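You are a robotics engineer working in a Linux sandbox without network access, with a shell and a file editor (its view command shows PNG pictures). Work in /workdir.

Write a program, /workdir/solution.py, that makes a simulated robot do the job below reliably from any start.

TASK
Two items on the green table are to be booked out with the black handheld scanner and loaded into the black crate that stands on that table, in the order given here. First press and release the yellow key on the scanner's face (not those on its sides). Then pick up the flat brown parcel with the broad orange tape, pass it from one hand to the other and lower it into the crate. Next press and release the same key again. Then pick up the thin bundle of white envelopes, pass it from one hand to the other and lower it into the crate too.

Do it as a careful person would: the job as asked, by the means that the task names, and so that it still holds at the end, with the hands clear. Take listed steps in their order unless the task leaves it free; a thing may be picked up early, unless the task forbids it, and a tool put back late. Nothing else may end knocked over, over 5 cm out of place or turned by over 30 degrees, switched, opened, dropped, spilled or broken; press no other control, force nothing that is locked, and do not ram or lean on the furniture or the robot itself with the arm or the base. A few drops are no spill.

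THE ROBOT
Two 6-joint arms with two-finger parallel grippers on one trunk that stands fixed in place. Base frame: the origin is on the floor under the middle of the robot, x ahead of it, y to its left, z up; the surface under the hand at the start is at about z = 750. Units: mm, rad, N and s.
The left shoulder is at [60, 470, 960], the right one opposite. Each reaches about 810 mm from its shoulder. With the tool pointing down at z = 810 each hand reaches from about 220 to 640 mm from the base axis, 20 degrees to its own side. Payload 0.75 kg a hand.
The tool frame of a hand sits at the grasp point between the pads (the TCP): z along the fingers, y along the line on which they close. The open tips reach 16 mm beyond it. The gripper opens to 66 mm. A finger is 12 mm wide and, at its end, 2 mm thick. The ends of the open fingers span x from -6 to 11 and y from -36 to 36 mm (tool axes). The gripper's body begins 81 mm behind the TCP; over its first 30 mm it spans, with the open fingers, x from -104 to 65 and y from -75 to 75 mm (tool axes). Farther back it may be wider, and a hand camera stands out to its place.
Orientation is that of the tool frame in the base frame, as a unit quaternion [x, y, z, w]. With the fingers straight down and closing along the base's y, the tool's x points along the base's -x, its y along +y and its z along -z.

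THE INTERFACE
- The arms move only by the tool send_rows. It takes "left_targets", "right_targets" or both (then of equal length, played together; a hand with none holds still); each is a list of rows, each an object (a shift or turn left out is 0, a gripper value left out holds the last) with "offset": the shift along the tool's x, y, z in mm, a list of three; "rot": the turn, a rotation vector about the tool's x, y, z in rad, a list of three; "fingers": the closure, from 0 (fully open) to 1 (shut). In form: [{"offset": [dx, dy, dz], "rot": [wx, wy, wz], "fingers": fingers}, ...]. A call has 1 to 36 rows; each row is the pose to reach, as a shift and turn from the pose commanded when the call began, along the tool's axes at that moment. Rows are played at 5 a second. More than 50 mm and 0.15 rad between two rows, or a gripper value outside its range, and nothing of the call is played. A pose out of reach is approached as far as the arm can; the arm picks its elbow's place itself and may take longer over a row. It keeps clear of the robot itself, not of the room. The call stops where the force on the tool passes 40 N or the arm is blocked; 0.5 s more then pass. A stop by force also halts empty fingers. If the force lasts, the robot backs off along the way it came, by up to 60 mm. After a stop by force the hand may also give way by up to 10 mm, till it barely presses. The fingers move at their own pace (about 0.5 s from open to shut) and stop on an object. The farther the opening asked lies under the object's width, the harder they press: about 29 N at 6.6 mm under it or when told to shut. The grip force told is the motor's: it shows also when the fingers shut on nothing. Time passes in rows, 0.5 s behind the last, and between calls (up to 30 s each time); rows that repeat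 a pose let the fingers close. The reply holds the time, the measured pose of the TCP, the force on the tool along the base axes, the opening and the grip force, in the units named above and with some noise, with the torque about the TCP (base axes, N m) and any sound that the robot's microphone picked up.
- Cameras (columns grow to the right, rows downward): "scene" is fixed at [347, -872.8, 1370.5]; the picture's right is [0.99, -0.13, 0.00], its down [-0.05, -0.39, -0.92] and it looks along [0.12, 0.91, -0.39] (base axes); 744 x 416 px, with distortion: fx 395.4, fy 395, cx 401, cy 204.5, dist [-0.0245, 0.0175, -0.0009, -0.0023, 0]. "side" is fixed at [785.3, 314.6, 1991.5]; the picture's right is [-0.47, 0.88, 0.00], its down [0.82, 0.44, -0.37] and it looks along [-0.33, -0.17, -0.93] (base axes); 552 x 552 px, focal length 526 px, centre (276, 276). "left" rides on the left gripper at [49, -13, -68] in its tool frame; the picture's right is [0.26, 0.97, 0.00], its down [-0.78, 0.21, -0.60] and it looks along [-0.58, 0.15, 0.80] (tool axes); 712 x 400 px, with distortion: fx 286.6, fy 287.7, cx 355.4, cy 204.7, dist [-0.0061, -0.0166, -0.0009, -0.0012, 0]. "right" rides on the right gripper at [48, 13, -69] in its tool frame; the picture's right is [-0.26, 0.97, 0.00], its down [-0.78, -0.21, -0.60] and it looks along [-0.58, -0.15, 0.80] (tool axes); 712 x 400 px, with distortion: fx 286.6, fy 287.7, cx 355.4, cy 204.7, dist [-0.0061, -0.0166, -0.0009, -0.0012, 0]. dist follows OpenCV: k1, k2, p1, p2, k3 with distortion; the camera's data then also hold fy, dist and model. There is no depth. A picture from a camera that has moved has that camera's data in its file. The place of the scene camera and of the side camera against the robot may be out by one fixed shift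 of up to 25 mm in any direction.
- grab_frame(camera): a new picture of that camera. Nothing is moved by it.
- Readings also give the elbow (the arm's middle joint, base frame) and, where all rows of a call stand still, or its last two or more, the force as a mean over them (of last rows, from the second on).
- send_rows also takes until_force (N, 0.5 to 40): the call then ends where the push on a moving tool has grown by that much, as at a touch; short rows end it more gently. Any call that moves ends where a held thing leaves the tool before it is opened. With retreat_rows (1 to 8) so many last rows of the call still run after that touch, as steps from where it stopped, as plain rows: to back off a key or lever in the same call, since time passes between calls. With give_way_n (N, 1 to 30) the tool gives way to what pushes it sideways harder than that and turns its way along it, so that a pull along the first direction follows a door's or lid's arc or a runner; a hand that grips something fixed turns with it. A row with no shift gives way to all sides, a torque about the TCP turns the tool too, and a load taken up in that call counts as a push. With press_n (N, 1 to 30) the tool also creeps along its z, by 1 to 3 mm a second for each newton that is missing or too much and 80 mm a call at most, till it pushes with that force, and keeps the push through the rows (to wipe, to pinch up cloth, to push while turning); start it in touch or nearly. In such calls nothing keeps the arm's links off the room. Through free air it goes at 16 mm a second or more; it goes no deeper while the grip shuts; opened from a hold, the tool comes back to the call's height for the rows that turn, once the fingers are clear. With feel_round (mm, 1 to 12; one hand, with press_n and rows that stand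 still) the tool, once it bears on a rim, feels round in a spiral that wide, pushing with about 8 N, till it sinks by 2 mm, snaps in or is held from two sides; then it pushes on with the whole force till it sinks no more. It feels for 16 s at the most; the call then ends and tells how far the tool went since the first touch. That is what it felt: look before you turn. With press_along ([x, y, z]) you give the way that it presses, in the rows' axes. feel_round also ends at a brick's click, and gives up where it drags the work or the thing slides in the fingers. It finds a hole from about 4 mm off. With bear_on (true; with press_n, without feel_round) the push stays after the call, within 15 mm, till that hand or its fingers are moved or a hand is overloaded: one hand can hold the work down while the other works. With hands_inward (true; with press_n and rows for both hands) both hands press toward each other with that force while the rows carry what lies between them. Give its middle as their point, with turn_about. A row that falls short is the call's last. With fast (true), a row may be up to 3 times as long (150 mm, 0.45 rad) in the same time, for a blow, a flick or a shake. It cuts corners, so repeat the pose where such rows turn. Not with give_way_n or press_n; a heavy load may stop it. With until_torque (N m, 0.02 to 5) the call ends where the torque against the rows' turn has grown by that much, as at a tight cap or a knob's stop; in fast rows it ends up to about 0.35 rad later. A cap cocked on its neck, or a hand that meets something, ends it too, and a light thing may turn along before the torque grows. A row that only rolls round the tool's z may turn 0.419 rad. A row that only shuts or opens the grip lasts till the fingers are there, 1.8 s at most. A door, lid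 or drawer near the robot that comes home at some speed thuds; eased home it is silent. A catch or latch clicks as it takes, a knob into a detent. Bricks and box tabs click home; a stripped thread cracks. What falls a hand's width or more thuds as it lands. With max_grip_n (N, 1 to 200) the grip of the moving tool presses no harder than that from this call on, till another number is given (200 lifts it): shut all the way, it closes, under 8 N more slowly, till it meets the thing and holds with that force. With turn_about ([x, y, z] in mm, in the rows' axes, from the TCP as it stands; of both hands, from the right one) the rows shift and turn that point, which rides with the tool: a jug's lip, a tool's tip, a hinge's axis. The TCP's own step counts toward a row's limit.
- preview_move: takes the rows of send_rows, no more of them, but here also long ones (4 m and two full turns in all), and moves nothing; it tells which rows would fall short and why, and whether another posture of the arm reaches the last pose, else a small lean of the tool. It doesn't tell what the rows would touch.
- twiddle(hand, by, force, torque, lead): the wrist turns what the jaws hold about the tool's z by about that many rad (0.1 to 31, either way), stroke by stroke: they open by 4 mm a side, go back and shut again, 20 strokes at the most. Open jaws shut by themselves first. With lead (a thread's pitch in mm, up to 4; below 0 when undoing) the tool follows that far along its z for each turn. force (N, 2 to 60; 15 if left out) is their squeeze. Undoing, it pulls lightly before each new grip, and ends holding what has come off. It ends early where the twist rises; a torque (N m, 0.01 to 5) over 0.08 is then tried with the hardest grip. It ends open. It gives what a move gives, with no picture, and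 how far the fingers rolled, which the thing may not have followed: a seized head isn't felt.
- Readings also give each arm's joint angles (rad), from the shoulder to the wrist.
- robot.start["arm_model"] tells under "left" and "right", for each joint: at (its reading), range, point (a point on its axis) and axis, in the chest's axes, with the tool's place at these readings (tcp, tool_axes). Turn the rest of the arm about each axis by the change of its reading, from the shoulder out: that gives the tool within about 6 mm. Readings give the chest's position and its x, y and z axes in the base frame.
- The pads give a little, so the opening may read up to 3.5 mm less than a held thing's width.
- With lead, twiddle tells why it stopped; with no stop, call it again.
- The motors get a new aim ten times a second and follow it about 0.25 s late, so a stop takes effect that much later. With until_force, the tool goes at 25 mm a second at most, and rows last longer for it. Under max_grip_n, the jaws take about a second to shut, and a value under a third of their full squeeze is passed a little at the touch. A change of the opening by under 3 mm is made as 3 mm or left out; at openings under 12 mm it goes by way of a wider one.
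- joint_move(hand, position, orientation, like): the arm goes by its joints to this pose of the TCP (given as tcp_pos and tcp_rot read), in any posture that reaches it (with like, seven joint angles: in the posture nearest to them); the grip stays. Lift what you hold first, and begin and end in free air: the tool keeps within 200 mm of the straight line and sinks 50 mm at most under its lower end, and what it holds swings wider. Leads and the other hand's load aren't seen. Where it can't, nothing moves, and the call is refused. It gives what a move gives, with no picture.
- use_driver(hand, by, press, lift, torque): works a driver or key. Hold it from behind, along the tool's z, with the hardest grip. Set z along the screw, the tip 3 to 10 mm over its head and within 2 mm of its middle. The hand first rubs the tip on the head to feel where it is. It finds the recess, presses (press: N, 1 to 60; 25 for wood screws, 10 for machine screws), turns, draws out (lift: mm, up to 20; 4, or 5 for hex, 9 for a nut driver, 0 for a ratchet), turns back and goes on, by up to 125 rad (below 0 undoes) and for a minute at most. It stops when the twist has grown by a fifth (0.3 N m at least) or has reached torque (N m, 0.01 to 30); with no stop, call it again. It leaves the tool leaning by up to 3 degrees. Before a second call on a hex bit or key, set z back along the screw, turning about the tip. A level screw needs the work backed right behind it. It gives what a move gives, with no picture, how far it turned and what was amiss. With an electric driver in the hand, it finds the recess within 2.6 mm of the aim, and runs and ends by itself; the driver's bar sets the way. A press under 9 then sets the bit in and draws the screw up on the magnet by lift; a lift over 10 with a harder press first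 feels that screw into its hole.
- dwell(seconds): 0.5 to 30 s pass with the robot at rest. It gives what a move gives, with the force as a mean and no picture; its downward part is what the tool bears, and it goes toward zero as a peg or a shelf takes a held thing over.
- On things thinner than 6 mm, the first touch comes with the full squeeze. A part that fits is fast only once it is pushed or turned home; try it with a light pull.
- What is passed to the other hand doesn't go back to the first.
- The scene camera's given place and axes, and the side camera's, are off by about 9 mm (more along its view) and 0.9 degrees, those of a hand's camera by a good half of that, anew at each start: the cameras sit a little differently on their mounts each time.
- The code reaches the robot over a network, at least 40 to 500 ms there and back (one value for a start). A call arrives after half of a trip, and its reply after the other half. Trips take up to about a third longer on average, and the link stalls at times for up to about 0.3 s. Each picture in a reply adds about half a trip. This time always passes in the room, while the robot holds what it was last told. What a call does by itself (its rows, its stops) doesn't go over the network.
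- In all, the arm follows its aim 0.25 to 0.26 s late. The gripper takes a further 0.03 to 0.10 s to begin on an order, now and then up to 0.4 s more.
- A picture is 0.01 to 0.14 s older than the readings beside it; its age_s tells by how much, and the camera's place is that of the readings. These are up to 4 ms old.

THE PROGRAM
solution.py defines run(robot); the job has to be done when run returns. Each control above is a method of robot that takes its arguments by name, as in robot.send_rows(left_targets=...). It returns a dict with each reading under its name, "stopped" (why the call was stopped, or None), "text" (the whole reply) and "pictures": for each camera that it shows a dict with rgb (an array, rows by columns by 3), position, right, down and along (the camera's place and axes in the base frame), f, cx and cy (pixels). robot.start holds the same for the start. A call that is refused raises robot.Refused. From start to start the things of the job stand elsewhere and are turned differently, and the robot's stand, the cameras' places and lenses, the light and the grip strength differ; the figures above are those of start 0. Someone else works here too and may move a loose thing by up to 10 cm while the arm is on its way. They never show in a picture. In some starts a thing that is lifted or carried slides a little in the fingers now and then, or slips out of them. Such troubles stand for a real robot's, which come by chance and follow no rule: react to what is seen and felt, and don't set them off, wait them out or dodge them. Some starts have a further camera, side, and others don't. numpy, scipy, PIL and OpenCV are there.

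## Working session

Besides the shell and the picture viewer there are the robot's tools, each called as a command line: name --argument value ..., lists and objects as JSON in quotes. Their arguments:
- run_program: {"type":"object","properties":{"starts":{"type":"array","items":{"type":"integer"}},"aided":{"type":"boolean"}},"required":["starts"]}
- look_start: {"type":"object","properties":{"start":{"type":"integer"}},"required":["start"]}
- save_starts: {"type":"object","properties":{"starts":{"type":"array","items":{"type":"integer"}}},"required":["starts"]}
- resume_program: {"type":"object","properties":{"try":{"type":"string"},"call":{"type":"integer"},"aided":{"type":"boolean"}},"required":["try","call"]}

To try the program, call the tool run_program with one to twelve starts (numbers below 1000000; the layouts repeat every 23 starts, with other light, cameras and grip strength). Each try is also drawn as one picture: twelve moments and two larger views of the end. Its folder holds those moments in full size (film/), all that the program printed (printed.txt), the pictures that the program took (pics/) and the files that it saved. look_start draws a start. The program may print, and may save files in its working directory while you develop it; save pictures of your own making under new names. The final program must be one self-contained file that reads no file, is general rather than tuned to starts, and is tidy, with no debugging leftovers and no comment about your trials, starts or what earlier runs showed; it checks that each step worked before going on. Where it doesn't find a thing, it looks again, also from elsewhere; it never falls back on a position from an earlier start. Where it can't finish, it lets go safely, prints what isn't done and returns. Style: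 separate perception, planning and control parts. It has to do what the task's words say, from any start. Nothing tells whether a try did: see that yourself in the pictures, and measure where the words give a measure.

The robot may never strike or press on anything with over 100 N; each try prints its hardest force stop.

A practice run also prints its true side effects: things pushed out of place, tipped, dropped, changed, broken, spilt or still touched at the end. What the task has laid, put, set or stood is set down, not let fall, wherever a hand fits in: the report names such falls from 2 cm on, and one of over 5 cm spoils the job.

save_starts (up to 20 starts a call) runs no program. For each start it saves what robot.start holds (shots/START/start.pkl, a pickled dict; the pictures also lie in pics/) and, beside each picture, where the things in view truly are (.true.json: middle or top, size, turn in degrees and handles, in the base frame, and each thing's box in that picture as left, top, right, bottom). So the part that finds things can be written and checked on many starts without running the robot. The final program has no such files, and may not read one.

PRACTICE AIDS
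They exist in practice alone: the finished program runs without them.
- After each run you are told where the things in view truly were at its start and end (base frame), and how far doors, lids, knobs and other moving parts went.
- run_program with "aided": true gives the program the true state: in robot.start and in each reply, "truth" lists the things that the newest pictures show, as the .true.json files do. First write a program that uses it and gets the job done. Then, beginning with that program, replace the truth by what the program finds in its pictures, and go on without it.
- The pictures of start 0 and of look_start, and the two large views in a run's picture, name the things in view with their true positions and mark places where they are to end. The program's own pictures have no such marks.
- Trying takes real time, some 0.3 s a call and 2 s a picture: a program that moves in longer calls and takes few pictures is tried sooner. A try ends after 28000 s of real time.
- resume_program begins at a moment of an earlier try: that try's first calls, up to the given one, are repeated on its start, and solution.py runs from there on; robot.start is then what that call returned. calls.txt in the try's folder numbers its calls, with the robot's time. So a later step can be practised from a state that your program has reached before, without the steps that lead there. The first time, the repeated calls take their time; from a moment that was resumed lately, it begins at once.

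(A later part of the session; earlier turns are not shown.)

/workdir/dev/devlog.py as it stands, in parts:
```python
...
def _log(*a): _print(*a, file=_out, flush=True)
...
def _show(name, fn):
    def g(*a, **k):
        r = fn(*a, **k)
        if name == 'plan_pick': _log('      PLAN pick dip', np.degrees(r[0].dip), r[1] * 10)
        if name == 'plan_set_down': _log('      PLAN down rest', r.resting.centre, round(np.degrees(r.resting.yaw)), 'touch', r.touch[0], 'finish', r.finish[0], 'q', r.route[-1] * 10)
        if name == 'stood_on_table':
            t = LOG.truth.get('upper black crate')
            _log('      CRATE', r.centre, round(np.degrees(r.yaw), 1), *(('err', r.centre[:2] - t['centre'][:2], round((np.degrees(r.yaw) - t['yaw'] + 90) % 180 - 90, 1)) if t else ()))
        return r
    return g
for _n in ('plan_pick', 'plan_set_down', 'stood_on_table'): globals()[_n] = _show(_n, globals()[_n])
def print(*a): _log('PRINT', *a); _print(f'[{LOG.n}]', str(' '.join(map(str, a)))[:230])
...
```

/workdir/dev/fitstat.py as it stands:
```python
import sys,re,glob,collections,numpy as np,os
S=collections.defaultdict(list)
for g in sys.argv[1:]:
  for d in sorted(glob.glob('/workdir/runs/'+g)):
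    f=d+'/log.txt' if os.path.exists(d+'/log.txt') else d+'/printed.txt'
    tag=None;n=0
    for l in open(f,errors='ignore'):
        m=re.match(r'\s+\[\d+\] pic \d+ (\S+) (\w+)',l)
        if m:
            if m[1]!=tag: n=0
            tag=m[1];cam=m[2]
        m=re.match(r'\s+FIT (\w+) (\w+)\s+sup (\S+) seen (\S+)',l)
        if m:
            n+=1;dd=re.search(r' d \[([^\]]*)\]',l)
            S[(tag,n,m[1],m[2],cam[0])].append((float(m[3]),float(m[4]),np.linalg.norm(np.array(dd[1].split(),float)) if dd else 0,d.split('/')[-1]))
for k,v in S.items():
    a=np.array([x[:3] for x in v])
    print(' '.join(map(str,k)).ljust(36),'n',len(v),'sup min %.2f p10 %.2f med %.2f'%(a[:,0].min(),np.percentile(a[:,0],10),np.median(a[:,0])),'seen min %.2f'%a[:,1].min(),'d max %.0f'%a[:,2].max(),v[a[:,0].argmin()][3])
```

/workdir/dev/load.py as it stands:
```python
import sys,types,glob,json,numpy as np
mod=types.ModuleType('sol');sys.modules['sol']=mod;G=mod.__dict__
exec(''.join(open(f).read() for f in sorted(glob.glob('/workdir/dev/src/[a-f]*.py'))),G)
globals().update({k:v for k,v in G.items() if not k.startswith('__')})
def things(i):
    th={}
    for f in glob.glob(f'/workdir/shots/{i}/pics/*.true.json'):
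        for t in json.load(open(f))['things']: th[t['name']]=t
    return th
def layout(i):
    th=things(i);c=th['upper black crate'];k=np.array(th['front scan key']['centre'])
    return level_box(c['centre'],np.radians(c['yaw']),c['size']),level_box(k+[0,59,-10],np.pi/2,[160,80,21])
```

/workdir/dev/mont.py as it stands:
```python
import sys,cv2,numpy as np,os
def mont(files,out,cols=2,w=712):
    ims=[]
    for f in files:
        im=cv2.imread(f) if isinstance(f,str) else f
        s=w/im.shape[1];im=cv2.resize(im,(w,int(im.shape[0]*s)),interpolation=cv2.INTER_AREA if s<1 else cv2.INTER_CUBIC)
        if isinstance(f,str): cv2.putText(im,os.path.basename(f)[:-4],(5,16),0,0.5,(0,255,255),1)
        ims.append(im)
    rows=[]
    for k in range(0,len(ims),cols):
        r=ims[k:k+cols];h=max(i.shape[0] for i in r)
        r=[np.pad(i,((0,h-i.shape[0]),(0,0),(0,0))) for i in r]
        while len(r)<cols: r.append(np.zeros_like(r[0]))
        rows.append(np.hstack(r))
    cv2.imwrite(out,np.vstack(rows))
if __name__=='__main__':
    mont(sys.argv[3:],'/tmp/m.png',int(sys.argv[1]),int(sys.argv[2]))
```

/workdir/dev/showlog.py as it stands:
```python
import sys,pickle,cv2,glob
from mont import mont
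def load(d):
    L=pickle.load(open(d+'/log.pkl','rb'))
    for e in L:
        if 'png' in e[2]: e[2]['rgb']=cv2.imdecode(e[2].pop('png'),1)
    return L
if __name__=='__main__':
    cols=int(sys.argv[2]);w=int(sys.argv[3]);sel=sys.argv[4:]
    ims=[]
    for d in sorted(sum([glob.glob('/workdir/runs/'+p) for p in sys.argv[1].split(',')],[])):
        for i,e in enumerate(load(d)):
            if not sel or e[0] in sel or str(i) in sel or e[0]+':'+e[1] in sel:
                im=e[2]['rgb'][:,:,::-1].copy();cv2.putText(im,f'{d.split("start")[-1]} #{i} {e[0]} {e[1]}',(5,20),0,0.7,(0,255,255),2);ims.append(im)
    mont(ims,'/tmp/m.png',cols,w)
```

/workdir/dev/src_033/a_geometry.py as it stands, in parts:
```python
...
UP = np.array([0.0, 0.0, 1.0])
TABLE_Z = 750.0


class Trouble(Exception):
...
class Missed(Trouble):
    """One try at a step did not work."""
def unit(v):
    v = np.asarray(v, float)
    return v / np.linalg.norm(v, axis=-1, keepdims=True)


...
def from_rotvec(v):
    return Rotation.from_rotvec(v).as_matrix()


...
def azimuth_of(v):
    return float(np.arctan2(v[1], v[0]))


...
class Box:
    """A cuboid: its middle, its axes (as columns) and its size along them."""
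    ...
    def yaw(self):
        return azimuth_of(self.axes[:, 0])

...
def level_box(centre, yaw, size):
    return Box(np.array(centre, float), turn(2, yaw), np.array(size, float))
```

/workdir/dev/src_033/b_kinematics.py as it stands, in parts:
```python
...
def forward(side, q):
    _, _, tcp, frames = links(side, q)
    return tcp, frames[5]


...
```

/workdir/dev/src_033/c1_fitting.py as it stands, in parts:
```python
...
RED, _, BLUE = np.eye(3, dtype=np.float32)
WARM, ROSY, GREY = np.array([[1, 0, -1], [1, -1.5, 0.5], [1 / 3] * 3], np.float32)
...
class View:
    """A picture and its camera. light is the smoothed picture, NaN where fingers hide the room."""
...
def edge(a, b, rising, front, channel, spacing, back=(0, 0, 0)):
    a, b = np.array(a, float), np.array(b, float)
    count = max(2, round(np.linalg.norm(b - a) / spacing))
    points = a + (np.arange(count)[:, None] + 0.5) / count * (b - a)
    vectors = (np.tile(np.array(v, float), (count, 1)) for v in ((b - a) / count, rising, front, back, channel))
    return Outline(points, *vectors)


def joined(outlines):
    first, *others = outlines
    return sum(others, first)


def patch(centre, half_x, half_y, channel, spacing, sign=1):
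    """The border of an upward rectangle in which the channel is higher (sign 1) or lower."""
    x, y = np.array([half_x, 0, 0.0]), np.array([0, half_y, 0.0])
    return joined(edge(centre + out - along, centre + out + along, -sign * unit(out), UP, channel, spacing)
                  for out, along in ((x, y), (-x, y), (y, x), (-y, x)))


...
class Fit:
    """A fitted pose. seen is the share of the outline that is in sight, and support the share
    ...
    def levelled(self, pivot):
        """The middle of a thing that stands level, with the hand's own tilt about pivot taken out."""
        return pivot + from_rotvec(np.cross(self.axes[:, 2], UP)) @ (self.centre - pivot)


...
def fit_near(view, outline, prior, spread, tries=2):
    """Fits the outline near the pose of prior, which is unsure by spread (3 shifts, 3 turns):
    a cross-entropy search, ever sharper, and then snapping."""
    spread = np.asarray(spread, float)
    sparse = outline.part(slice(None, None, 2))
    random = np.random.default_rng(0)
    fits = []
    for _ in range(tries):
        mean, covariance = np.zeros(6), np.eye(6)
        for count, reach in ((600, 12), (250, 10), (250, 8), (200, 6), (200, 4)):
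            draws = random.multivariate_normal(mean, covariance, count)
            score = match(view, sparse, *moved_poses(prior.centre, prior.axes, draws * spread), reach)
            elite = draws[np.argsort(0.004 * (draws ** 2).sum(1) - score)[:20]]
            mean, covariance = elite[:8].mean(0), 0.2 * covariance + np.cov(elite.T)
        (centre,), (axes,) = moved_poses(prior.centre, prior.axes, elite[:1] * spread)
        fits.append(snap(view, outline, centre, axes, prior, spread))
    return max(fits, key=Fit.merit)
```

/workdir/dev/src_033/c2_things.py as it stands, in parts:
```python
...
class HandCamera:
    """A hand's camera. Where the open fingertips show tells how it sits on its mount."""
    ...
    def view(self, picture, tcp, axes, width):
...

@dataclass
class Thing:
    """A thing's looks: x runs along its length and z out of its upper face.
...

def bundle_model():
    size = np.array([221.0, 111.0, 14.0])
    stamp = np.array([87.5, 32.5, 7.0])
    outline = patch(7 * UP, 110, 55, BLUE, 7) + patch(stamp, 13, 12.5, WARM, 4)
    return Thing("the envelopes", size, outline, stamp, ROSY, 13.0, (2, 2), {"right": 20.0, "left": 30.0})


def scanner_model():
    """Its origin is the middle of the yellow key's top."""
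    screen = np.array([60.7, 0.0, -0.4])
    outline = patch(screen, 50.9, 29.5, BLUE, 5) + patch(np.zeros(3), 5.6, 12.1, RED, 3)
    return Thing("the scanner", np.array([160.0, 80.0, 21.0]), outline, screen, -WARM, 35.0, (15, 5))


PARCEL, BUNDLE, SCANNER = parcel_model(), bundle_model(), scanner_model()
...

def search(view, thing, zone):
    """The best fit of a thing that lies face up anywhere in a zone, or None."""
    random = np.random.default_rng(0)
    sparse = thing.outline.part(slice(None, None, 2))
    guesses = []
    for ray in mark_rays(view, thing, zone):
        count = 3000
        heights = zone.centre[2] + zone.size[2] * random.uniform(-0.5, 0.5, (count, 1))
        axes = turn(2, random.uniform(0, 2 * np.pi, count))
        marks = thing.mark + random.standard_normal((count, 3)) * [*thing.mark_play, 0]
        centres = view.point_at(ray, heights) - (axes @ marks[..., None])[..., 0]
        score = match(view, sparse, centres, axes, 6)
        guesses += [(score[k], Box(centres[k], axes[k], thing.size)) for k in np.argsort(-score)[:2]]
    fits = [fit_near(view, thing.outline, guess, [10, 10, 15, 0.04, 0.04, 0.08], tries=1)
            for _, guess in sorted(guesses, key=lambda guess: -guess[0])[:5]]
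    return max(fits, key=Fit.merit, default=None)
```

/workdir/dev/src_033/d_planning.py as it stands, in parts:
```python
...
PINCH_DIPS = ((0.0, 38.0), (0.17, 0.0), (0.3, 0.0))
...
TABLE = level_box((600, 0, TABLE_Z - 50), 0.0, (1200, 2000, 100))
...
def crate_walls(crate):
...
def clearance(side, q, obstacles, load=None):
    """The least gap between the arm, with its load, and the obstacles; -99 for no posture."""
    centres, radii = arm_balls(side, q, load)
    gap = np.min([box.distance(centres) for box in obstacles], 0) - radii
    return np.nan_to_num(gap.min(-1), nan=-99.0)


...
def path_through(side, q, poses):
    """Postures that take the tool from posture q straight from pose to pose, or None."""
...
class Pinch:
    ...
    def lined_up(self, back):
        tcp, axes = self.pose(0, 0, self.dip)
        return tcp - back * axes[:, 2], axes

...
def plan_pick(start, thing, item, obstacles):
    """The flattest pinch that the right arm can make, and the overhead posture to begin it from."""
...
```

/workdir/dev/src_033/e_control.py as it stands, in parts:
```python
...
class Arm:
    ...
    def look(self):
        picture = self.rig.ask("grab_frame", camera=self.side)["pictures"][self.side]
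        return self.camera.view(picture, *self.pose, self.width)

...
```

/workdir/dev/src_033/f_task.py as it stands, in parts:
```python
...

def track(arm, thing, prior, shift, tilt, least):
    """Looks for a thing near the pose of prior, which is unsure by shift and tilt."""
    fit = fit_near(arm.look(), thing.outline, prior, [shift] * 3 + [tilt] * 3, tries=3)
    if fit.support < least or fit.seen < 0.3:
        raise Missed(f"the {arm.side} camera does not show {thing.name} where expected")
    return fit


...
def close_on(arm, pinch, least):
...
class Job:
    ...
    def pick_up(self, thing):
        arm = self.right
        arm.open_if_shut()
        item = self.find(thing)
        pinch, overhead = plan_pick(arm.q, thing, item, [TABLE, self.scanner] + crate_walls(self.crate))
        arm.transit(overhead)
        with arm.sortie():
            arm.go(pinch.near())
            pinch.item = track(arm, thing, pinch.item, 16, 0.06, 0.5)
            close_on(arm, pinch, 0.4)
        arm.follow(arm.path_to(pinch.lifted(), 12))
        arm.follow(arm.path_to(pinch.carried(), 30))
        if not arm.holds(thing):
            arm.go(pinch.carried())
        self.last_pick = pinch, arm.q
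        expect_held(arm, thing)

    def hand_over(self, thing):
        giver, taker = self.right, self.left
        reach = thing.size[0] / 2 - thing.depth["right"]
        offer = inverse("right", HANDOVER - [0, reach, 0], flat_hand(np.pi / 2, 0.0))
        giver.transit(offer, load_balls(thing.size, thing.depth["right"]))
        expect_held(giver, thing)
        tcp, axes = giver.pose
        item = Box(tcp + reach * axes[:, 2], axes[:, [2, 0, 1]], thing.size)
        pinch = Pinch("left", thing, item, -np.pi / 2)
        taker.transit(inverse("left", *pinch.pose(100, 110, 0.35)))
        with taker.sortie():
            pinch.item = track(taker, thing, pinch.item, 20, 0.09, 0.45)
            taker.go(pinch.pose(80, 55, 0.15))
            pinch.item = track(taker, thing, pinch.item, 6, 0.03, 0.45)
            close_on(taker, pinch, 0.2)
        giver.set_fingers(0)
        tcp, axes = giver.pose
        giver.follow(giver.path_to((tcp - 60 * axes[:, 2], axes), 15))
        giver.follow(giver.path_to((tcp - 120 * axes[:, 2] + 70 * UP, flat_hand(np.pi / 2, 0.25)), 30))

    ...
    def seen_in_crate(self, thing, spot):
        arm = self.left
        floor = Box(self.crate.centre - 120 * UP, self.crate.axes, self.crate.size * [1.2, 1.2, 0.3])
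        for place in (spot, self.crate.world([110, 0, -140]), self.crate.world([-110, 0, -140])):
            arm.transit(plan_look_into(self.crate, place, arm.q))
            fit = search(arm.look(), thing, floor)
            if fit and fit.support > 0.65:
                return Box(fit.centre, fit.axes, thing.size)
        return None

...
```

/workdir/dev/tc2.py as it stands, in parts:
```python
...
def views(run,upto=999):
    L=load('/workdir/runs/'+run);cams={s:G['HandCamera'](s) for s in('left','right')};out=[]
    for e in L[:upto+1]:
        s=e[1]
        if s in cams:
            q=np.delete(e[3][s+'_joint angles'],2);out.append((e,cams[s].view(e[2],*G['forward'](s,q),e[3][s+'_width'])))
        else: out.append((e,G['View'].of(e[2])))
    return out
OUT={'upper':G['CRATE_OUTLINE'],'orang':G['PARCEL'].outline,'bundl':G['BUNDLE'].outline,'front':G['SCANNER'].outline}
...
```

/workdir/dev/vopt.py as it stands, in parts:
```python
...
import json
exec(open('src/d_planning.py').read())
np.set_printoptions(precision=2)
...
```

```bash
cd /workdir/dev; python audit.py '033_*' | cut -c1-150; grep -n -B12 -A10 "passed its limit" ../runs/033_start1006/log.txt | head -40 | cut -c1-200;  python fitstat.py '033_*'
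```

```text
033_start1001 | clk 1,1 | touch1
033_start1002 | clk 1,1 | touch1
033_start1003 | clk 1,1 | touch2
033_start1004 | clk 1,1 | touch1
033_start1005 | clk 1,1 | touch2
033_start1006 | clk 1,1,4,2 | [93]close_on.e:STOP ight hand): the force on the tool passed its lim | touch2
033_start1007 | clk 1,1 | touch2
033_start1008 | clk 1,1 | touch2
033_start1009 | clk 1,1 | touch2
033_start1010 | clk 1,1 | touch2
033_start1011 | clk 1,1 | touch2
033_start1012 | clk 1,1 | touch0
109-  [85] pic 25 find.e right
110-      FIT search bundle sup 0.41 seen 0.60 [427.4  62.8 890. ] yaw -7 up [0.6 0.7]
111-      PLAN pick dip 0.0 [ 10.2   0.3  15.2  21.5 -10.8  -3. ]
112-[86] 167.1 pick_up.e send_ r p=[441.9, -32.1, 1321.2] F=[15.5, 10.5, 6.1] w=66.0 
113-[87] 168.7 pick_up.e joint r p=[475.9, -77.7, 1297.7] F=[12.1, 13.0, 3.5] w=66.0 
114-[88] 171.0 pick_up.e send_ r p=[428.5, -151.1, 1164.5] F=[10.3, 13.8, 3.7] w=66.0 
115-[89] 173.2 pick_up.e send_ r p=[460.8, -152.6, 1004.3] F=[0.8, 0.8, 4.7] w=66.0 
116-  [90] pic 26 pick_up.e right
117-      FIT fit_near bundle sup 0.88 seen 0.87 [ 660.6 -153.8  863.5] yaw 3 up [-1.9  1.2] d [ 27.7  10.9 -33. ]
118-[91] 175.7 close_on.e send_ r p=[507.2, -163.2, 859.0] F=[-6.0, -7.4, 8.1] w=66.0 
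119-  [92] pic 27 close_on.e right
120-      FIT fit_near bundle sup 0.76 seen 0.63 [ 658.4 -154.   852.2] yaw 3 up [-2.5  0.6] d [ -2.2  -0.2 -11.3]
121:[93] 177.7 close_on.e send_ r p=[553.8, -159.9, 849.9] F=[9.3, 5.8, -2.9] w=66.0 {'stopped': 'stopped in row 6 (right hand): the force on the tool passed its limit at 40 N (the readings are from a
122-[94] 182.1 pick_up.e send_ r p=[421.6, -151.2, 1175.7] F=[1.7, -0.6, -7.7] w=66.0 {'heard': 'click, click', 'stops so far': '1, the hardest at 40 N'}
123:PRINT Trying again, as the right arm was stopped: stopped in row 6 (right hand): the force on the tool passed its limit at 40 N (the readings are from after the stop); the commanded pose is now th
124-[95] 183.0 find.e joint r p=[430.0, -139.1, 1191.8] F=[-8.6, -10.7, -6.3] w=66.0 {'stops so far': '1, the hardest at 40 N'}
125-[96] 185.6 find.e send_ r p=[417.7, -31.2, 1317.2] F=[-9.7, -11.3, -4.0] w=66.0 {'stops so far': '1, the hardest at 40 N'}
126-[97] 187.0 find.e joint r p=[335.7, 31.9, 1326.7] F=[-10.3, -10.0, -6.0] w=66.0 {'stops so far': '1, the hardest at 40 N'}
127-[98] 191.8 find.e send_ r p=[302.3, -169.7, 1163.1] F=[-9.8, -12.4, -13.7] w=66.0 {'stops so far': '1, the hardest at 40 N'}
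128-  [99] pic 28 find.e right
129-      FIT search bundle sup 0.80 seen 0.99 [ 646.2 -178.4  884.5] yaw 1 up [-1.3 -0.3]
130-      PLAN pick dip 9.740282517223996 [  9.8   0.1  15.6  21.3 -10.4  -2.9]
131-[100] 197.3 pick_up.e send_ r p=[350.5, 27.3, 1314.6] F=[12.5, 13.1, 5.7] w=66.0 {'stops so far': '1, the hardest at 40 N'}
132-[101] 198.7 pick_up.e joint r p=[434.9, -43.8, 1293.1] F=[11.3, 13.8, 2.3] w=66.0 {'stops so far': '1, the hardest at 40 N'}
133-[102] 201.1 pick_up.e send_ r p=[438.7, -161.7, 1162.4] F=[10.2, 13.5, 4.3] w=66.0 {'stops so far': '1, the hardest at 40 N'}
find_crate 1 search_crate upper l    n 12 sup min 0.75 p10 0.80 med 0.86 seen min 0.71 d max 0 033_start1004
find_crate 2 search_crate upper r    n 12 sup min 0.71 p10 0.76 med 0.83 seen min 0.71 d max 0 033_start1003
find.s 1 search front r              n 24 sup min 0.99 p10 0.99 med 1.00 seen min 0.79 d max 0 033_start1003
press_key 1 fit_near front r         n 24 sup min 1.00 p10 1.00 med 1.00 seen min 0.84 d max 31 033_start1001
press_key 2 fit_near front r         n 24 sup min 1.00 p10 1.00 med 1.00 seen min 0.89 d max 9 033_start1001
press_key 3 fit_near front r         n 24 sup min 1.00 p10 1.00 med 1.00 seen min 0.97 d max 4 033_start1001
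find.p 1 search orange r             n 12 sup min 0.82 p10 0.83 med 0.84 seen min 0.71 d max 0 033_start1012
pick_up.p 1 fit_near orange r        n 12 sup min 0.67 p10 0.69 med 0.73 seen min 0.75 d max 57 033_start1001
close_on.p 1 fit_near orange r       n 12 sup min 0.46 p10 0.60 med 0.70 seen min 0.58 d max 12 033_start1005
hand_over.p 1 fit_near orange l      n 12 sup min 0.72 p10 0.73 med 0.80 seen min 0.76 d max 38 033_start1006
hand_over.p 2 fit_near orange l      n 12 sup min 0.61 p10 0.65 med 0.71 seen min 0.80 d max 14 033_start1003
close_on.p 1 fit_near orange l       n 12 sup min 0.64 p10 0.66 med 0.74 seen min 0.58 d max 15 033_start1003
recheck_crate.p 1 fit_near upper r   n 12 sup min 0.68 p10 0.71 med 0.79 seen min 0.70 d max 4 033_start1003
seen_in_crate.p 1 search orange l    n 12 sup min 0.87 p10 0.87 med 0.92 seen min 0.95 d max 0 033_start1002
find.e 1 search bundle r             n 13 sup min 0.71 p10 0.77 med 0.87 seen min 0.69 d max 0 033_start1006
pick_up.e 1 fit_near bundle r        n 13 sup min 0.81 p10 0.84 med 0.94 seen min 0.44 d max 61 033_start1005
close_on.e 1 fit_near bundle r       n 13 sup min 0.74 p10 0.75 med 0.86 seen min 0.56 d max 15 033_start1003
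hand_over.e 1 fit_near bundle l      n 12 sup min 0.64 p10 0.64 med 0.69 seen min 0.76 d max 48 033_start1002
hand_over.e 2 fit_near bundle l      n 12 sup min 0.74 p10 0.76 med 0.81 seen min 0.72 d max 11 033_start1009
close_on.e 1 fit_near bundle l       n 12 sup min 0.49 p10 0.51 med 0.58 seen min 0.62 d max 11 033_start1002
recheck_crate.e 1 fit_near upper r   n 12 sup min 0.71 p10 0.72 med 0.81 seen min 0.71 d max 2 033_start1003
seen_in_crate.e 1 search bundle l    n 12 sup min 0.53 p10 0.79 med 0.91 seen min 0.77 d max 0 033_start1002
seen_in_crate.e 2 search bundle l    n 1 sup min 0.53 p10 0.53 med 0.53 seen min 0.99 d max 0 033_start1002
seen_in_crate.e 3 search bundle l    n 1 sup min 0.70 p10 0.70 med 0.70 seen min 0.99 d max 0 033_start1002
find.e 2 search bundle r             n 2 sup min 0.32 p10 0.35 med 0.45 seen min 0.47 d max 0 033_start1006
find.e 3 search bundle r             n 2 sup min 0.72 p10 0.74 med 0.84 seen min 0.99 d max 0 033_start1006
find.e 4 search bundle r             n 1 sup min 0.41 p10 0.41 med 0.41 seen min 0.60 d max 0 033_start1006
```

```bash
cd /workdir/dev; cat > finderr.py <<'E'
from load import *
import pickle,re
np.set_printoptions(precision=0,suppress=True,linewidth=200)
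from scipy.spatial.transform import Rotation as Rot
rows={}
for d in sorted(sum([glob.glob('/workdir/runs/'+g) for g in sys.argv[1:]],[])):
    i=int(d.split('start')[-1])%23;th=things(i);L=pickle.load(open(d+'/log.pkl','rb'));seen=set()
    for tag,c,P,r,_,_,fits in L:
        if tag.split('.')[0] in('find','pick_up','close_on','press_key') and c=='right' and fits:
            key,cen,ax,sup,sn,_=fits[0]
            if sup<.6 or (tag,key) in seen: continue
            seen.add((tag,key));t=np.array(th[key]['centre'])
            f=Fit(cen,ax,sup,sn);cam=np.array(P['position']);tcp=np.array(r['right_tcp_pos'])
            rows.setdefault((key[:6],tag),[]).append(np.r_[cen-t,f.levelled(tcp)-t,100*(np.linalg.norm(cen-cam)/np.linalg.norm(t-cam)-1)])
for k,v in rows.items():
    v=np.array(v);print(k,len(v),'raw',v[:,:3].mean(0),v[:,:3].std(0),'lev',v[:,3:6].mean(0),v[:,3:6].std(0),'range% %.1f %.1f'%(v[:,6].mean(),v[:,6].std()),'zmax',v[:,2].max().round())
E
python finderr.py '026_*' '031_*' '032_*' '033_*'; echo old; python finderr.py '024_*' '025_*' | grep bundle
```

```text
oldTraceback (most recent call last):
  File "/workdir/dev/finderr.py", line 16, in <module>
    v=np.array(v);print(k,len(v),'raw',v[:,:3].mean(0),v[:,:3].std(0),'lev',v[:,3:6].mean(0),v[:,3:6].std(0),'range% %.1f %.1f'%(v[:,6].mean(),v[:,6].std()),'zmax',v[:,2].max().round())
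                                                                                                             ~~~~~~~~~~~~~~~~~~^~~~~~~~~~~~~~~~~~~~~~~~~~~~~
ValueError: unsupported format character '%' (0x25) at index 7
Traceback (most recent call last):
  File "/workdir/dev/finderr.py", line 16, in <module>
    v=np.array(v);print(k,len(v),'raw',v[:,:3].mean(0),v[:,:3].std(0),'lev',v[:,3:6].mean(0),v[:,3:6].std(0),'range% %.1f %.1f'%(v[:,6].mean(),v[:,6].std()),'zmax',v[:,2].max().round())
                                                                                                             ~~~~~~~~~~~~~~~~~~^~~~~~~~~~~~~~~~~~~~~~~~~~~~~
ValueError: unsupported format character '%' (0x25) at index 7
```

```bash
cd /workdir/dev; sed -i "s/'range% %.1f/'range %.1f/" finderr.py; python finderr.py '026_*' '031_*' '032_*' '033_*'; echo old; python finderr.py '024_*' '025_*' | grep bundle; cat tc2.py; python -c "
from load import *
print(things(0)['bundle of envelopes'])"
```

```text
('front ', 'find.s') 26 raw [-5. -6.  8.] [15. 12.  4.] lev [-4. -6.  9.] [12. 11.  3.] range -1.9 1.0 zmax 17.0
('front ', 'press_key') 26 raw [-0. -4.  2.] [6. 7. 2.] lev [-0. -2.  2.] [3. 3. 2.] range -1.3 0.4 zmax 5.0
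('orange', 'find.p') 26 raw [ 0. -6. -3.] [10.  8.  9.] lev [ 6. -2. -5.] [7. 4. 5.] range 1.5 0.7 zmax 13.0
('orange', 'pick_up.p') 26 raw [-2.  1.  1.] [14.  3. 11.] lev [2. 2. 3.] [11.  5.  5.] range 0.2 1.3 zmax 23.0
('orange', 'close_on.p') 24 raw [0. 1. 2.] [12.  5.  8.] lev [0. 1. 3.] [12.  5.  4.] range 0.5 1.3 zmax 17.0
('bundle', 'find.e') 23 raw [-23.  -3.   9.] [12. 11. 15.] lev [-27.  -3.   5.] [ 9. 10. 13.] range -4.0 1.8 zmax 42.0
('bundle', 'pick_up.e') 23 raw [-8.  3. -0.] [ 5. 15. 10.] lev [-8.  3.  1.] [ 5. 17.  6.] range -2.4 2.4 zmax 24.0
('bundle', 'close_on.e') 23 raw [-12.   0.  -2.] [ 5. 16.  6.] lev [-12.   0.  -3.] [ 5. 16.  3.] range -4.7 1.8 zmax 14.0
old
('bundle', 'find.e') 12 raw [-10.   3.  -1.] [10. 15. 20.] lev [-5.  2.  4.] [ 9. 13. 11.] range -1.1 2.2 zmax 40.0
('bundle', 'pick_up.e') 12 raw [ 5. -3. -5.] [ 3. 16. 12.] lev [ 7. -3. -2.] [ 7. 17.  5.] range 2.8 3.9 zmax 12.0
('bundle', 'close_on.e') 12 raw [ 8. -2. -3.] [ 5. 20.  9.] lev [ 8. -3. -1.] [ 5. 20.  5.] range 4.1 2.9 zmax 14.0
"""tc2.py RUN:idx ...  -> /tmp/m.png with fits drawn through the calibrated camera"""
import sys,glob,numpy as np,cv2
from showlog import load
from mont import mont
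import types;mod=types.ModuleType('sol');sys.modules['sol']=mod;G=mod.__dict__
exec(''.join(open(f).read() for f in sorted(glob.glob('/workdir/dev/src/[a-f]*.py'))),G)
def views(run,upto=999):
    L=load('/workdir/runs/'+run);cams={s:G['HandCamera'](s) for s in('left','right')};out=[]
    for e in L[:upto+1]:
        s=e[1]
        if s in cams:
            q=np.delete(e[3][s+'_joint angles'],2);out.append((e,cams[s].view(e[2],*G['forward'](s,q),e[3][s+'_width'])))
        else: out.append((e,G['View'].of(e[2])))
    return out
OUT={'upper':G['CRATE_OUTLINE'],'orang':G['PARCEL'].outline,'bundl':G['BUNDLE'].outline,'front':G['SCANNER'].outline}
def draw(im,v,out,c,ax,col=(0,255,0)):
    px=G['trace'](v,out,c[None],ax[None])[0][0]
    for p in px[np.isfinite(px[:,0])]: cv2.circle(im,(int(p[0]),int(p[1])),1,col,-1)
if __name__=='__main__':
    ims=[]
    for a in sys.argv[1:]:
        run,idx=a.split(':');V=views(run)
        for i,(e,v) in enumerate(V):
            if str(i) in idx.split(',') or e[0]+'/'+e[1][0] in idx.split(','):
                im=e[2]['rgb'][:,:,::-1].copy()
                for key,c,ax,sup,seen,_ in e[6]: draw(im,v,OUT[key[:5]],c,ax)
                cv2.putText(im,f'{run[9:]} #{i} {e[0]} {e[1]}',(5,20),0,0.7,(0,255,255),2);ims.append(im)
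    mont(ims,'/tmp/m.png',2,640)
{'name': 'bundle of envelopes', 'centre': [666.0, -120.0, 848.0], 'size': [224.0, 114.0, 14.0], 'yaw': 0.0, 'tilt': 0, 'foot_top_z': [841.0, 855.0]}
```

```bash
cd /workdir/dev; python - <<'E'
from tc2 import *
ims=[]
for run,tags in (('033_start1006',['find.e','pick_up.e','close_on.e']),('033_start1005',['find.e','pick_up.e','close_on.e'])):
    V=views(run)
    for tag in tags:
        e,v=[x for x in V if x[0][0]==tag and x[0][1]=='right'][0]
        key,c,ax=e[6][0][:3];px=G['trace'](v,OUT['bundl'],c[None],ax[None])[0][0];px=px[np.isfinite(px[:,0])]
        lo=np.maximum(px.min(0)-20,0).astype(int);hi=np.minimum(px.max(0)+20,[712,400]).astype(int)
        im=e[2]['rgb'][lo[1]:hi[1],lo[0]:hi[0],::-1];s=min(420/im.shape[1],400/im.shape[0])
        im=cv2.resize(im,None,fx=s,fy=s,interpolation=cv2.INTER_CUBIC)
        for p in (px-lo+.5)*s: cv2.circle(im,(int(p[0]),int(p[1])),1,(0,0,255),-1)
        o=np.zeros((402,424,3),np.uint8);o[:im.shape[0],:im.shape[1]]=im;ims.append(o)
cv2.imwrite('/tmp/m.png',np.vstack([np.hstack(ims[:3]),np.hstack(ims[3:])]))
E
```

```text
(no output)
```

View /tmp/m.png

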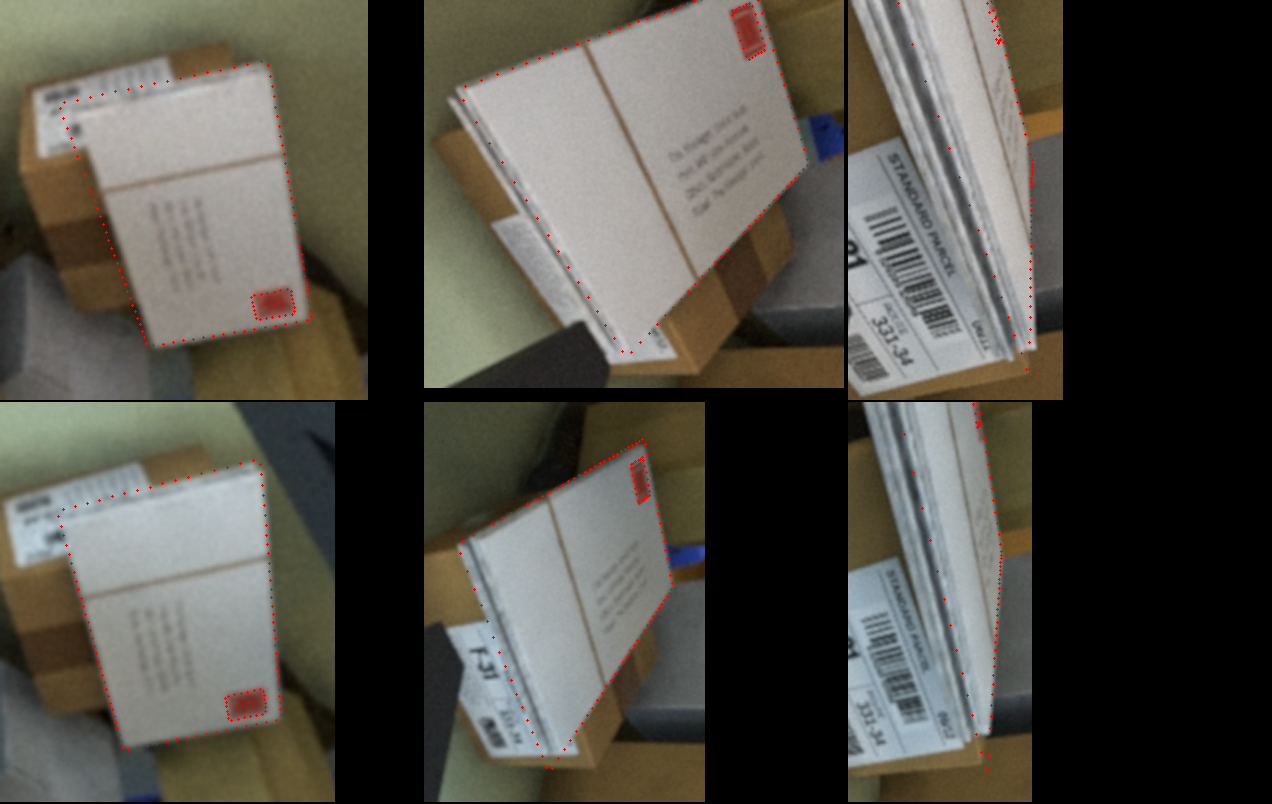

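```bash
cd /workdir/dev; cat > tb3.py <<'E'
from load import *
import pickle,os
from showlog import load as loadlog
from multiprocessing import Pool
np.set_printoptions(precision=0,suppress=True,linewidth=200)
def collect(d):
    i=int(d.split('start')[-1])%23;th=things(i);L=loadlog(d);cams={s:HandCamera(s) for s in('left','right')};out=[];n={}
    for e in L:
        s=e[1]
        if s not in cams: continue
        want=e[6] and e[6][0][0].startswith('bundle')
        if not want and len(cams[s].backdrops)>=8: continue
        q=np.delete(e[3][s+'_joint angles'],2);v=cams[s].view(e[2],*forward(s,q),e[3][s+'_width'])
        if want:
            k=e[0][:-2]+'/'+s[0];n[k]=n.get(k,0)+1
            if n[k]>(2 if 'hand_over' in k else 1): continue
            t=[t for t in e[4] or [] if t['name'].startswith('bundle')]
            t=t[0]['centre'] if t else th['bundle of envelopes']['centre'] if s=='right' else None
            v.rgb=None;v.light=v.light.astype(np.float16)
            out.append((k+str(n[k]),vars(v),e[6][0],t,d))
    return out
if __name__=='__main__':
    D=sorted(sum([glob.glob('/workdir/runs/'+g) for g in sys.argv[1:]],[]))
    pickle.dump(sum(Pool(2).map(collect,D),[]),open('/tmp/bund.pkl','wb'))
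E
OMP_NUM_THREADS=1 python tb3.py '025_*' '026_*' '033_*'; cat > tb4.py <<'E'
from load import *
import pickle
from multiprocessing import Pool
np.set_printoptions(precision=0,suppress=True,linewidth=200)
D=pickle.load(open('/tmp/bund.pkl','rb'))
stamp=np.array([87.5,32.5,7.0])
def model(hx,hy,ze,xe,zs,ys):
    E=[patch(stamp,13,12.5,WARM,4)]
    X,Y=np.eye(3)[:2]
    for out,along,h,l,z,o in ((X,Y,hx,hy,ze,xe),(-X,Y,hx,hy,ze,xe),(Y,X,hy,hx,zs,ys),(-Y,X,hy,hx,zs,ys)):
        E.append(edge(h*out-l*along+7*UP,h*out+l*along+7*UP,-out,UP,BLUE,7,out))
        E.append(edge(o*out-l*along+z*UP,o*out+l*along+z*UP,UP-out,out+1e-3*UP,BLUE,7))
    return joined(E)
M=eval(sys.argv[1])
def one(a):
    m,j=a;k,v,f,t,d=D[j];v=View(**{**v,'light':v['light'].astype(np.float32)});o=model(*m)
    if f[5]: fit=fit_near(v,o,Box(f[5][0],f[5][1],None),f[5][2],tries=3)
    else: fit=fit_near(v,o,Box(f[1],f[2],None),[10,10,15,.04,.04,.08],tries=2)
    r=np.linalg.norm(fit.centre-v.position)-np.linalg.norm(np.array(t)-v.position) if t else np.nan
    return k,fit.support,r
with Pool(2) as P:
    for m in M:
        R=P.map(one,[(m,j) for j in range(len(D))]);print(m,end=' ')
        for k in dict.fromkeys(r[0] for r in R):
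            a=np.array([r[1:] for r in R if r[0]==k]);print(f'| {k[:4]}{k[-2:]} {np.percentile(a[:,0],5):.2f} {np.median(a[:,0]):.2f} {np.nanmean(a[:,1]):+.0f}~{np.nanstd(a[:,1]):.0f}',end=' ')
        print(flush=True)
E
OMP_NUM_THREADS=1 timeout 560 python tb4.py '[(110,55,7,110,7,55),(110,55,1,112,1,57),(110,55,1,112,-7,57),(110,55,-2,112,-2,57),(111,56,2,111,2,56)]'
```

```text
(110, 55, 7, 110, 7, 55) | findr1 0.86 0.88 -18~7 | pickr1 0.84 0.95 -8~10 | closr1 0.70 0.87 -8~8 | handl1 0.64 0.71 -2~6 | handl2 0.74 0.79 +1~7 | closl1 0.52 0.63 +7~13 | seenl1 0.77 0.92 -7~11 
(110, 55, 1, 112, 1, 57) | findr1 0.86 0.89 -16~8 | pickr1 0.71 0.94 -1~12 | closr1 0.78 0.96 -2~8 | handl1 0.67 0.75 +11~9 | handl2 0.67 0.79 +10~7 | closl1 0.51 0.68 +8~13 | seenl1 0.80 1.00 -1~10 
(110, 55, 1, 112, -7, 57) | findr1 0.84 0.89 -16~8 | pickr1 0.73 0.94 +1~12 | closr1 0.78 0.96 -2~8 | handl1 0.65 0.73 +12~11 | handl2 0.66 0.78 +10~8 | closl1 0.51 0.68 +8~13 | seenl1 0.80 1.00 -1~9 
(110, 55, -2, 112, -2, 57) | findr1 0.86 0.88 -15~8 | pickr1 0.71 0.92 -1~12 | closr1 0.70 0.80 -3~10 | handl1 0.65 0.70 +15~10 | handl2 0.64 0.69 +11~8 | closl1 0.34 0.94 +8~13 | seenl1 0.79 1.00 -1~9 
(111, 56, 2, 111, 2, 56) | findr1 0.81 0.89 -12~9 | pickr1 0.76 0.96 -0~10 | closr1 0.87 0.96 -3~8 | handl1 0.68 0.77 +9~9 | handl2 0.69 0.77 +9~8 | closl1 0.47 0.59 +8~13 | seenl1 0.80 0.96 +1~10 
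```

```bash
cd /workdir/dev; python - <<'E'
def sub(f, a, b):
    s=open(f).read(); assert s.count(a)==1, (f,a,s.count(a))
    open(f,'w').write(s.replace(a,b))
f='src/c2_things.py'
s=open(f).read();a=s.index('def bundle_model');b=s.index('def scanner_model')
s=s[:a]+'''def bundle_model():
    """On a side that faces the camera, the clearest edge is the dark gap under the upper envelopes."""
    size, stamp = np.array([222.0, 112.0, 14.0]), np.array([87.5, 32.5, 7.0])
    x, y, z = np.diag(size / 2)
    edges = [patch(stamp, 13, 12.5, WARM, 4)]
    for out, along in ((x, y), (-x, y), (y, x), (-y, x)):
        edges.append(edge(out - along + z, out + along + z, -unit(out), UP, BLUE, 7, unit(out)))
        edges.append(edge(out - along + 2 * UP, out + along + 2 * UP, UP - unit(out), unit(out), BLUE, 7))
    return Thing("the envelopes", size, joined(edges), stamp, ROSY, 13.0, (2, 2), {"right": 20.0, "left": 28.0})


'''+s[b:]
open(f,'w').write(s)
sub(f,'''def search(view, thing, zone):
    """The best fit of a thing that lies face up anywhere in a zone, or None."""''','''def search(view, thing, zone, tilt=0.04):
    """The best fit of a thing that lies face up anywhere in a zone and level but for tilt, or None."""''')
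sub(f,"[10, 10, 15, 0.04, 0.04, 0.08]","[10, 10, 15, tilt, tilt, 0.08]")
f='src/d_planning.py'
sub(f,'''@dataclass
class SetDown:''','''def plan_dip(pinch, start, obstacles):
    """The least dip that keeps the right arm clear, for the item as it is seen from posture start."""
    item = level_box(pinch.item.levelled(forward("right", start)[0]), azimuth_of(pinch.item.axes[:, 0]),
                     pinch.thing.size)
    for dip, margin in PINCH_DIPS:
        option = replace(pinch, item=item, dip=dip)
        path = path_through("right", start, [option.lined_up(65), option.lined_up(0)])
        if path is not None and clearance("right", path, obstacles).min() > margin:
            return dip
    raise Missed(f"there is no room for the hand at {pinch.thing.name}")


@dataclass
class SetDown:''')
f='src/f_task.py'
sub(f,'''        pinch, overhead = plan_pick(arm.q, thing, item, [TABLE, self.scanner] + crate_walls(self.crate))
''','''        obstacles = [TABLE, self.scanner] + crate_walls(self.crate)
        pinch, overhead = plan_pick(arm.q, thing, item, obstacles)
''')
sub(f,'''            close_on(arm, pinch, 0.4)
''','''            pinch.dip = plan_dip(pinch, arm.q, obstacles)
            close_on(arm, pinch, 0.4)
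''')
sub('devlog.py',"        if name == 'plan_set_down'","        if name == 'plan_dip': _log('      PLAN dip', r)\n        if name == 'plan_set_down'")
sub('devlog.py',"('plan_pick', 'plan_set_down',","('plan_pick', 'plan_dip', 'plan_set_down',")
E
grep -h "PLAN pick dip" ../runs/0[23]*/log.txt | awk '{printf "%.0f\n",$4}' | sort | uniq -c
sed -e "s/want=e\[6\] and e\[6\]\[0\]\[0\].startswith('bundle')/want=e[6] and e[0][:4] in ('hand','seen')/" -e "s/k=e\[0\]\[:-2\]+/k=e[0]+/" -e "s/if n\[k\]>(2 if 'hand_over' in k else 1)/if n[k]>1/" -e "s/bund.pkl/ho.pkl/" tb3.py > tb5.py; OMP_NUM_THREADS=1 python tb5.py '026_*' '033_*'
cat > tb6.py <<'E'
from load import *
import pickle
from multiprocessing import Pool
D=pickle.load(open('/tmp/ho.pkl','rb'))
def get(j):
    k,v,f,t,d=D[j];return k,View(**{**v,'light':v['light'].astype(np.float32)}),f,PARCEL if '.p' in k else BUNDLE
def ho(a):
    j,slide,spread,tries=a;k,v,f,th=get(j);r=np.random.default_rng(j);c,ax=f[5][:2]
    ref=fit_near(v,th.outline,Box(f[1],f[2],None),[4]*3+[.02]*3)
    piv=c-ax[:,0]*85;T=from_rotvec(ax[:,2]*slide*r.choice([-1,1]));c2=piv+T@(c-piv)+ax[:,0]*r.normal()*30*slide
    fit=fit_near(v,th.outline,Box(c2,T@ax,None),spread,tries=tries)
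    return np.linalg.norm(fit.centre-ref.centre)<15,fit.support
def seen(a):
    j,tilt=a;k,v,f,th=get(j);return search(v,th,Box(f[1],np.eye(3),np.array([500,500,90.])),tilt).support
with Pool(2) as P:
    J=[j for j in range(len(D)) if D[j][0][:4]=='hand']
    for spread,tries in (([20]*3+[.09]*3,3),([25]*3+[.09,.09,.2],5)):
        for slide in (0,.15,.3,.5):
            R=np.array(P.map(ho,[(j,slide,spread,tries) for j in J]));print(spread,slide,'ok',R[:,0].mean(),'wrong supports',np.sort(R[R[:,0]==0,1]).round(2)[-6:],flush=True)
    J=[j for j in range(len(D)) if D[j][0][:4]=='seen']
    for tilt in (.04,.12): print(tilt,np.sort(P.map(seen,[(j,tilt) for j in J])).round(2)[:8])
E
OMP_NUM_THREADS=1 timeout 560 python tb6.py
```

```text
     42 0
     33 10
      2 17
[20, 20, 20, 0.09, 0.09, 0.09] 0 ok 1.0 wrong supports []
[20, 20, 20, 0.09, 0.09, 0.09] 0.15 ok 1.0 wrong supports []
[20, 20, 20, 0.09, 0.09, 0.09] 0.3 ok 0.825 wrong supports [0.29 0.38 0.41 0.42 0.44 0.55]
[20, 20, 20, 0.09, 0.09, 0.09] 0.5 ok 0.25 wrong supports [0.44 0.45 0.49 0.49 0.5  0.56]
[25, 25, 25, 0.09, 0.09, 0.2] 0 ok 1.0 wrong supports []
[25, 25, 25, 0.09, 0.09, 0.2] 0.15 ok 1.0 wrong supports []
[25, 25, 25, 0.09, 0.09, 0.2] 0.3 ok 1.0 wrong supports []
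[25, 25, 25, 0.09, 0.09, 0.2] 0.5 ok 0.725 wrong supports [0.4  0.4  0.4  0.43 0.48 0.51]
0.04 [0.58 0.76 0.76 0.83 0.85 0.87 0.87 0.87]
0.12 [0.69 0.73 0.76 0.84 0.87 0.88 0.88 0.89]
```

```bash
cd /workdir/dev; python - <<'E'
import re,glob
def sub(f, a, b):
    s=open(f).read(); assert s.count(a)==1, (f,a,s.count(a))
    open(f,'w').write(s.replace(a,b))
for f in glob.glob('src/*.py'):
    s=open(f).read();s=s.replace("    random = np.random.default_rng(0)\n","");s=re.sub(r'(?<![.\w])random\.',"RANDOM.",s);open(f,'w').write(s)
sub('src/a_geometry.py',"TABLE_Z = 750.0\n","TABLE_Z = 750.0\nRANDOM = np.random.default_rng(0)\n")
f='src/f_task.py'
sub(f,'''def track(arm, thing, prior, shift, tilt, least):
    """Looks for a thing near the pose of prior, which is unsure by shift and tilt."""
    fit = fit_near(arm.look(), thing.outline, prior, [shift] * 3 + [tilt] * 3, tries=3)
''','''def track(arm, thing, prior, shift, tilt, least, yaw=0.0):
    """Looks for a thing near the pose of prior, which is unsure by shift, tilt and some more yaw.
    At least that share of its outline has to fit."""
    fit = fit_near(arm.look(), thing.outline, prior, [shift] * 3 + [tilt, tilt, tilt + yaw], tries=5)
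''')
sub(f,"pinch.item, 20, 0.09, 0.45)","pinch.item, 25, 0.09, 0.53, yaw=0.11)")
sub(f,"pinch.item, 16, 0.06, 0.5)","pinch.item, 20, 0.06, 0.5)")
sub(f,"search(arm.look(), thing, floor)","search(arm.look(), thing, floor, tilt=0.1)")
E
grep -c RANDOM src/*; ./build.sh devlog.py; timeout 200 python mock2.py 0 3 | tail -8
```

```text
src/a_geometry.py:1
src/b_kinematics.py:0
src/c1_fitting.py:1
src/c2_things.py:3
src/c3_crate.py:0
src/d_planning.py:2
src/e_control.py:0
src/f_task.py:0
start 0 dip 0 1.0 -10Traceback (most recent call last):
  File "/workdir/dev/mock2.py", line 24, in <module>
    t0=time.time();print('start',i,end='');G['run'](m);print(' t',round(m.t),'cpu',round(time.time()-t0))
                                           ~~~~~~~~^^^
  File "<string>", line 1405, in run
  File "<string>", line 1171, in attempt
  File "<string>", line 1365, in put_in_crate
  File "<string>", line 1357, in seen_in_crate
TypeError: <lambda>() got an unexpected keyword argument 'tilt'
```

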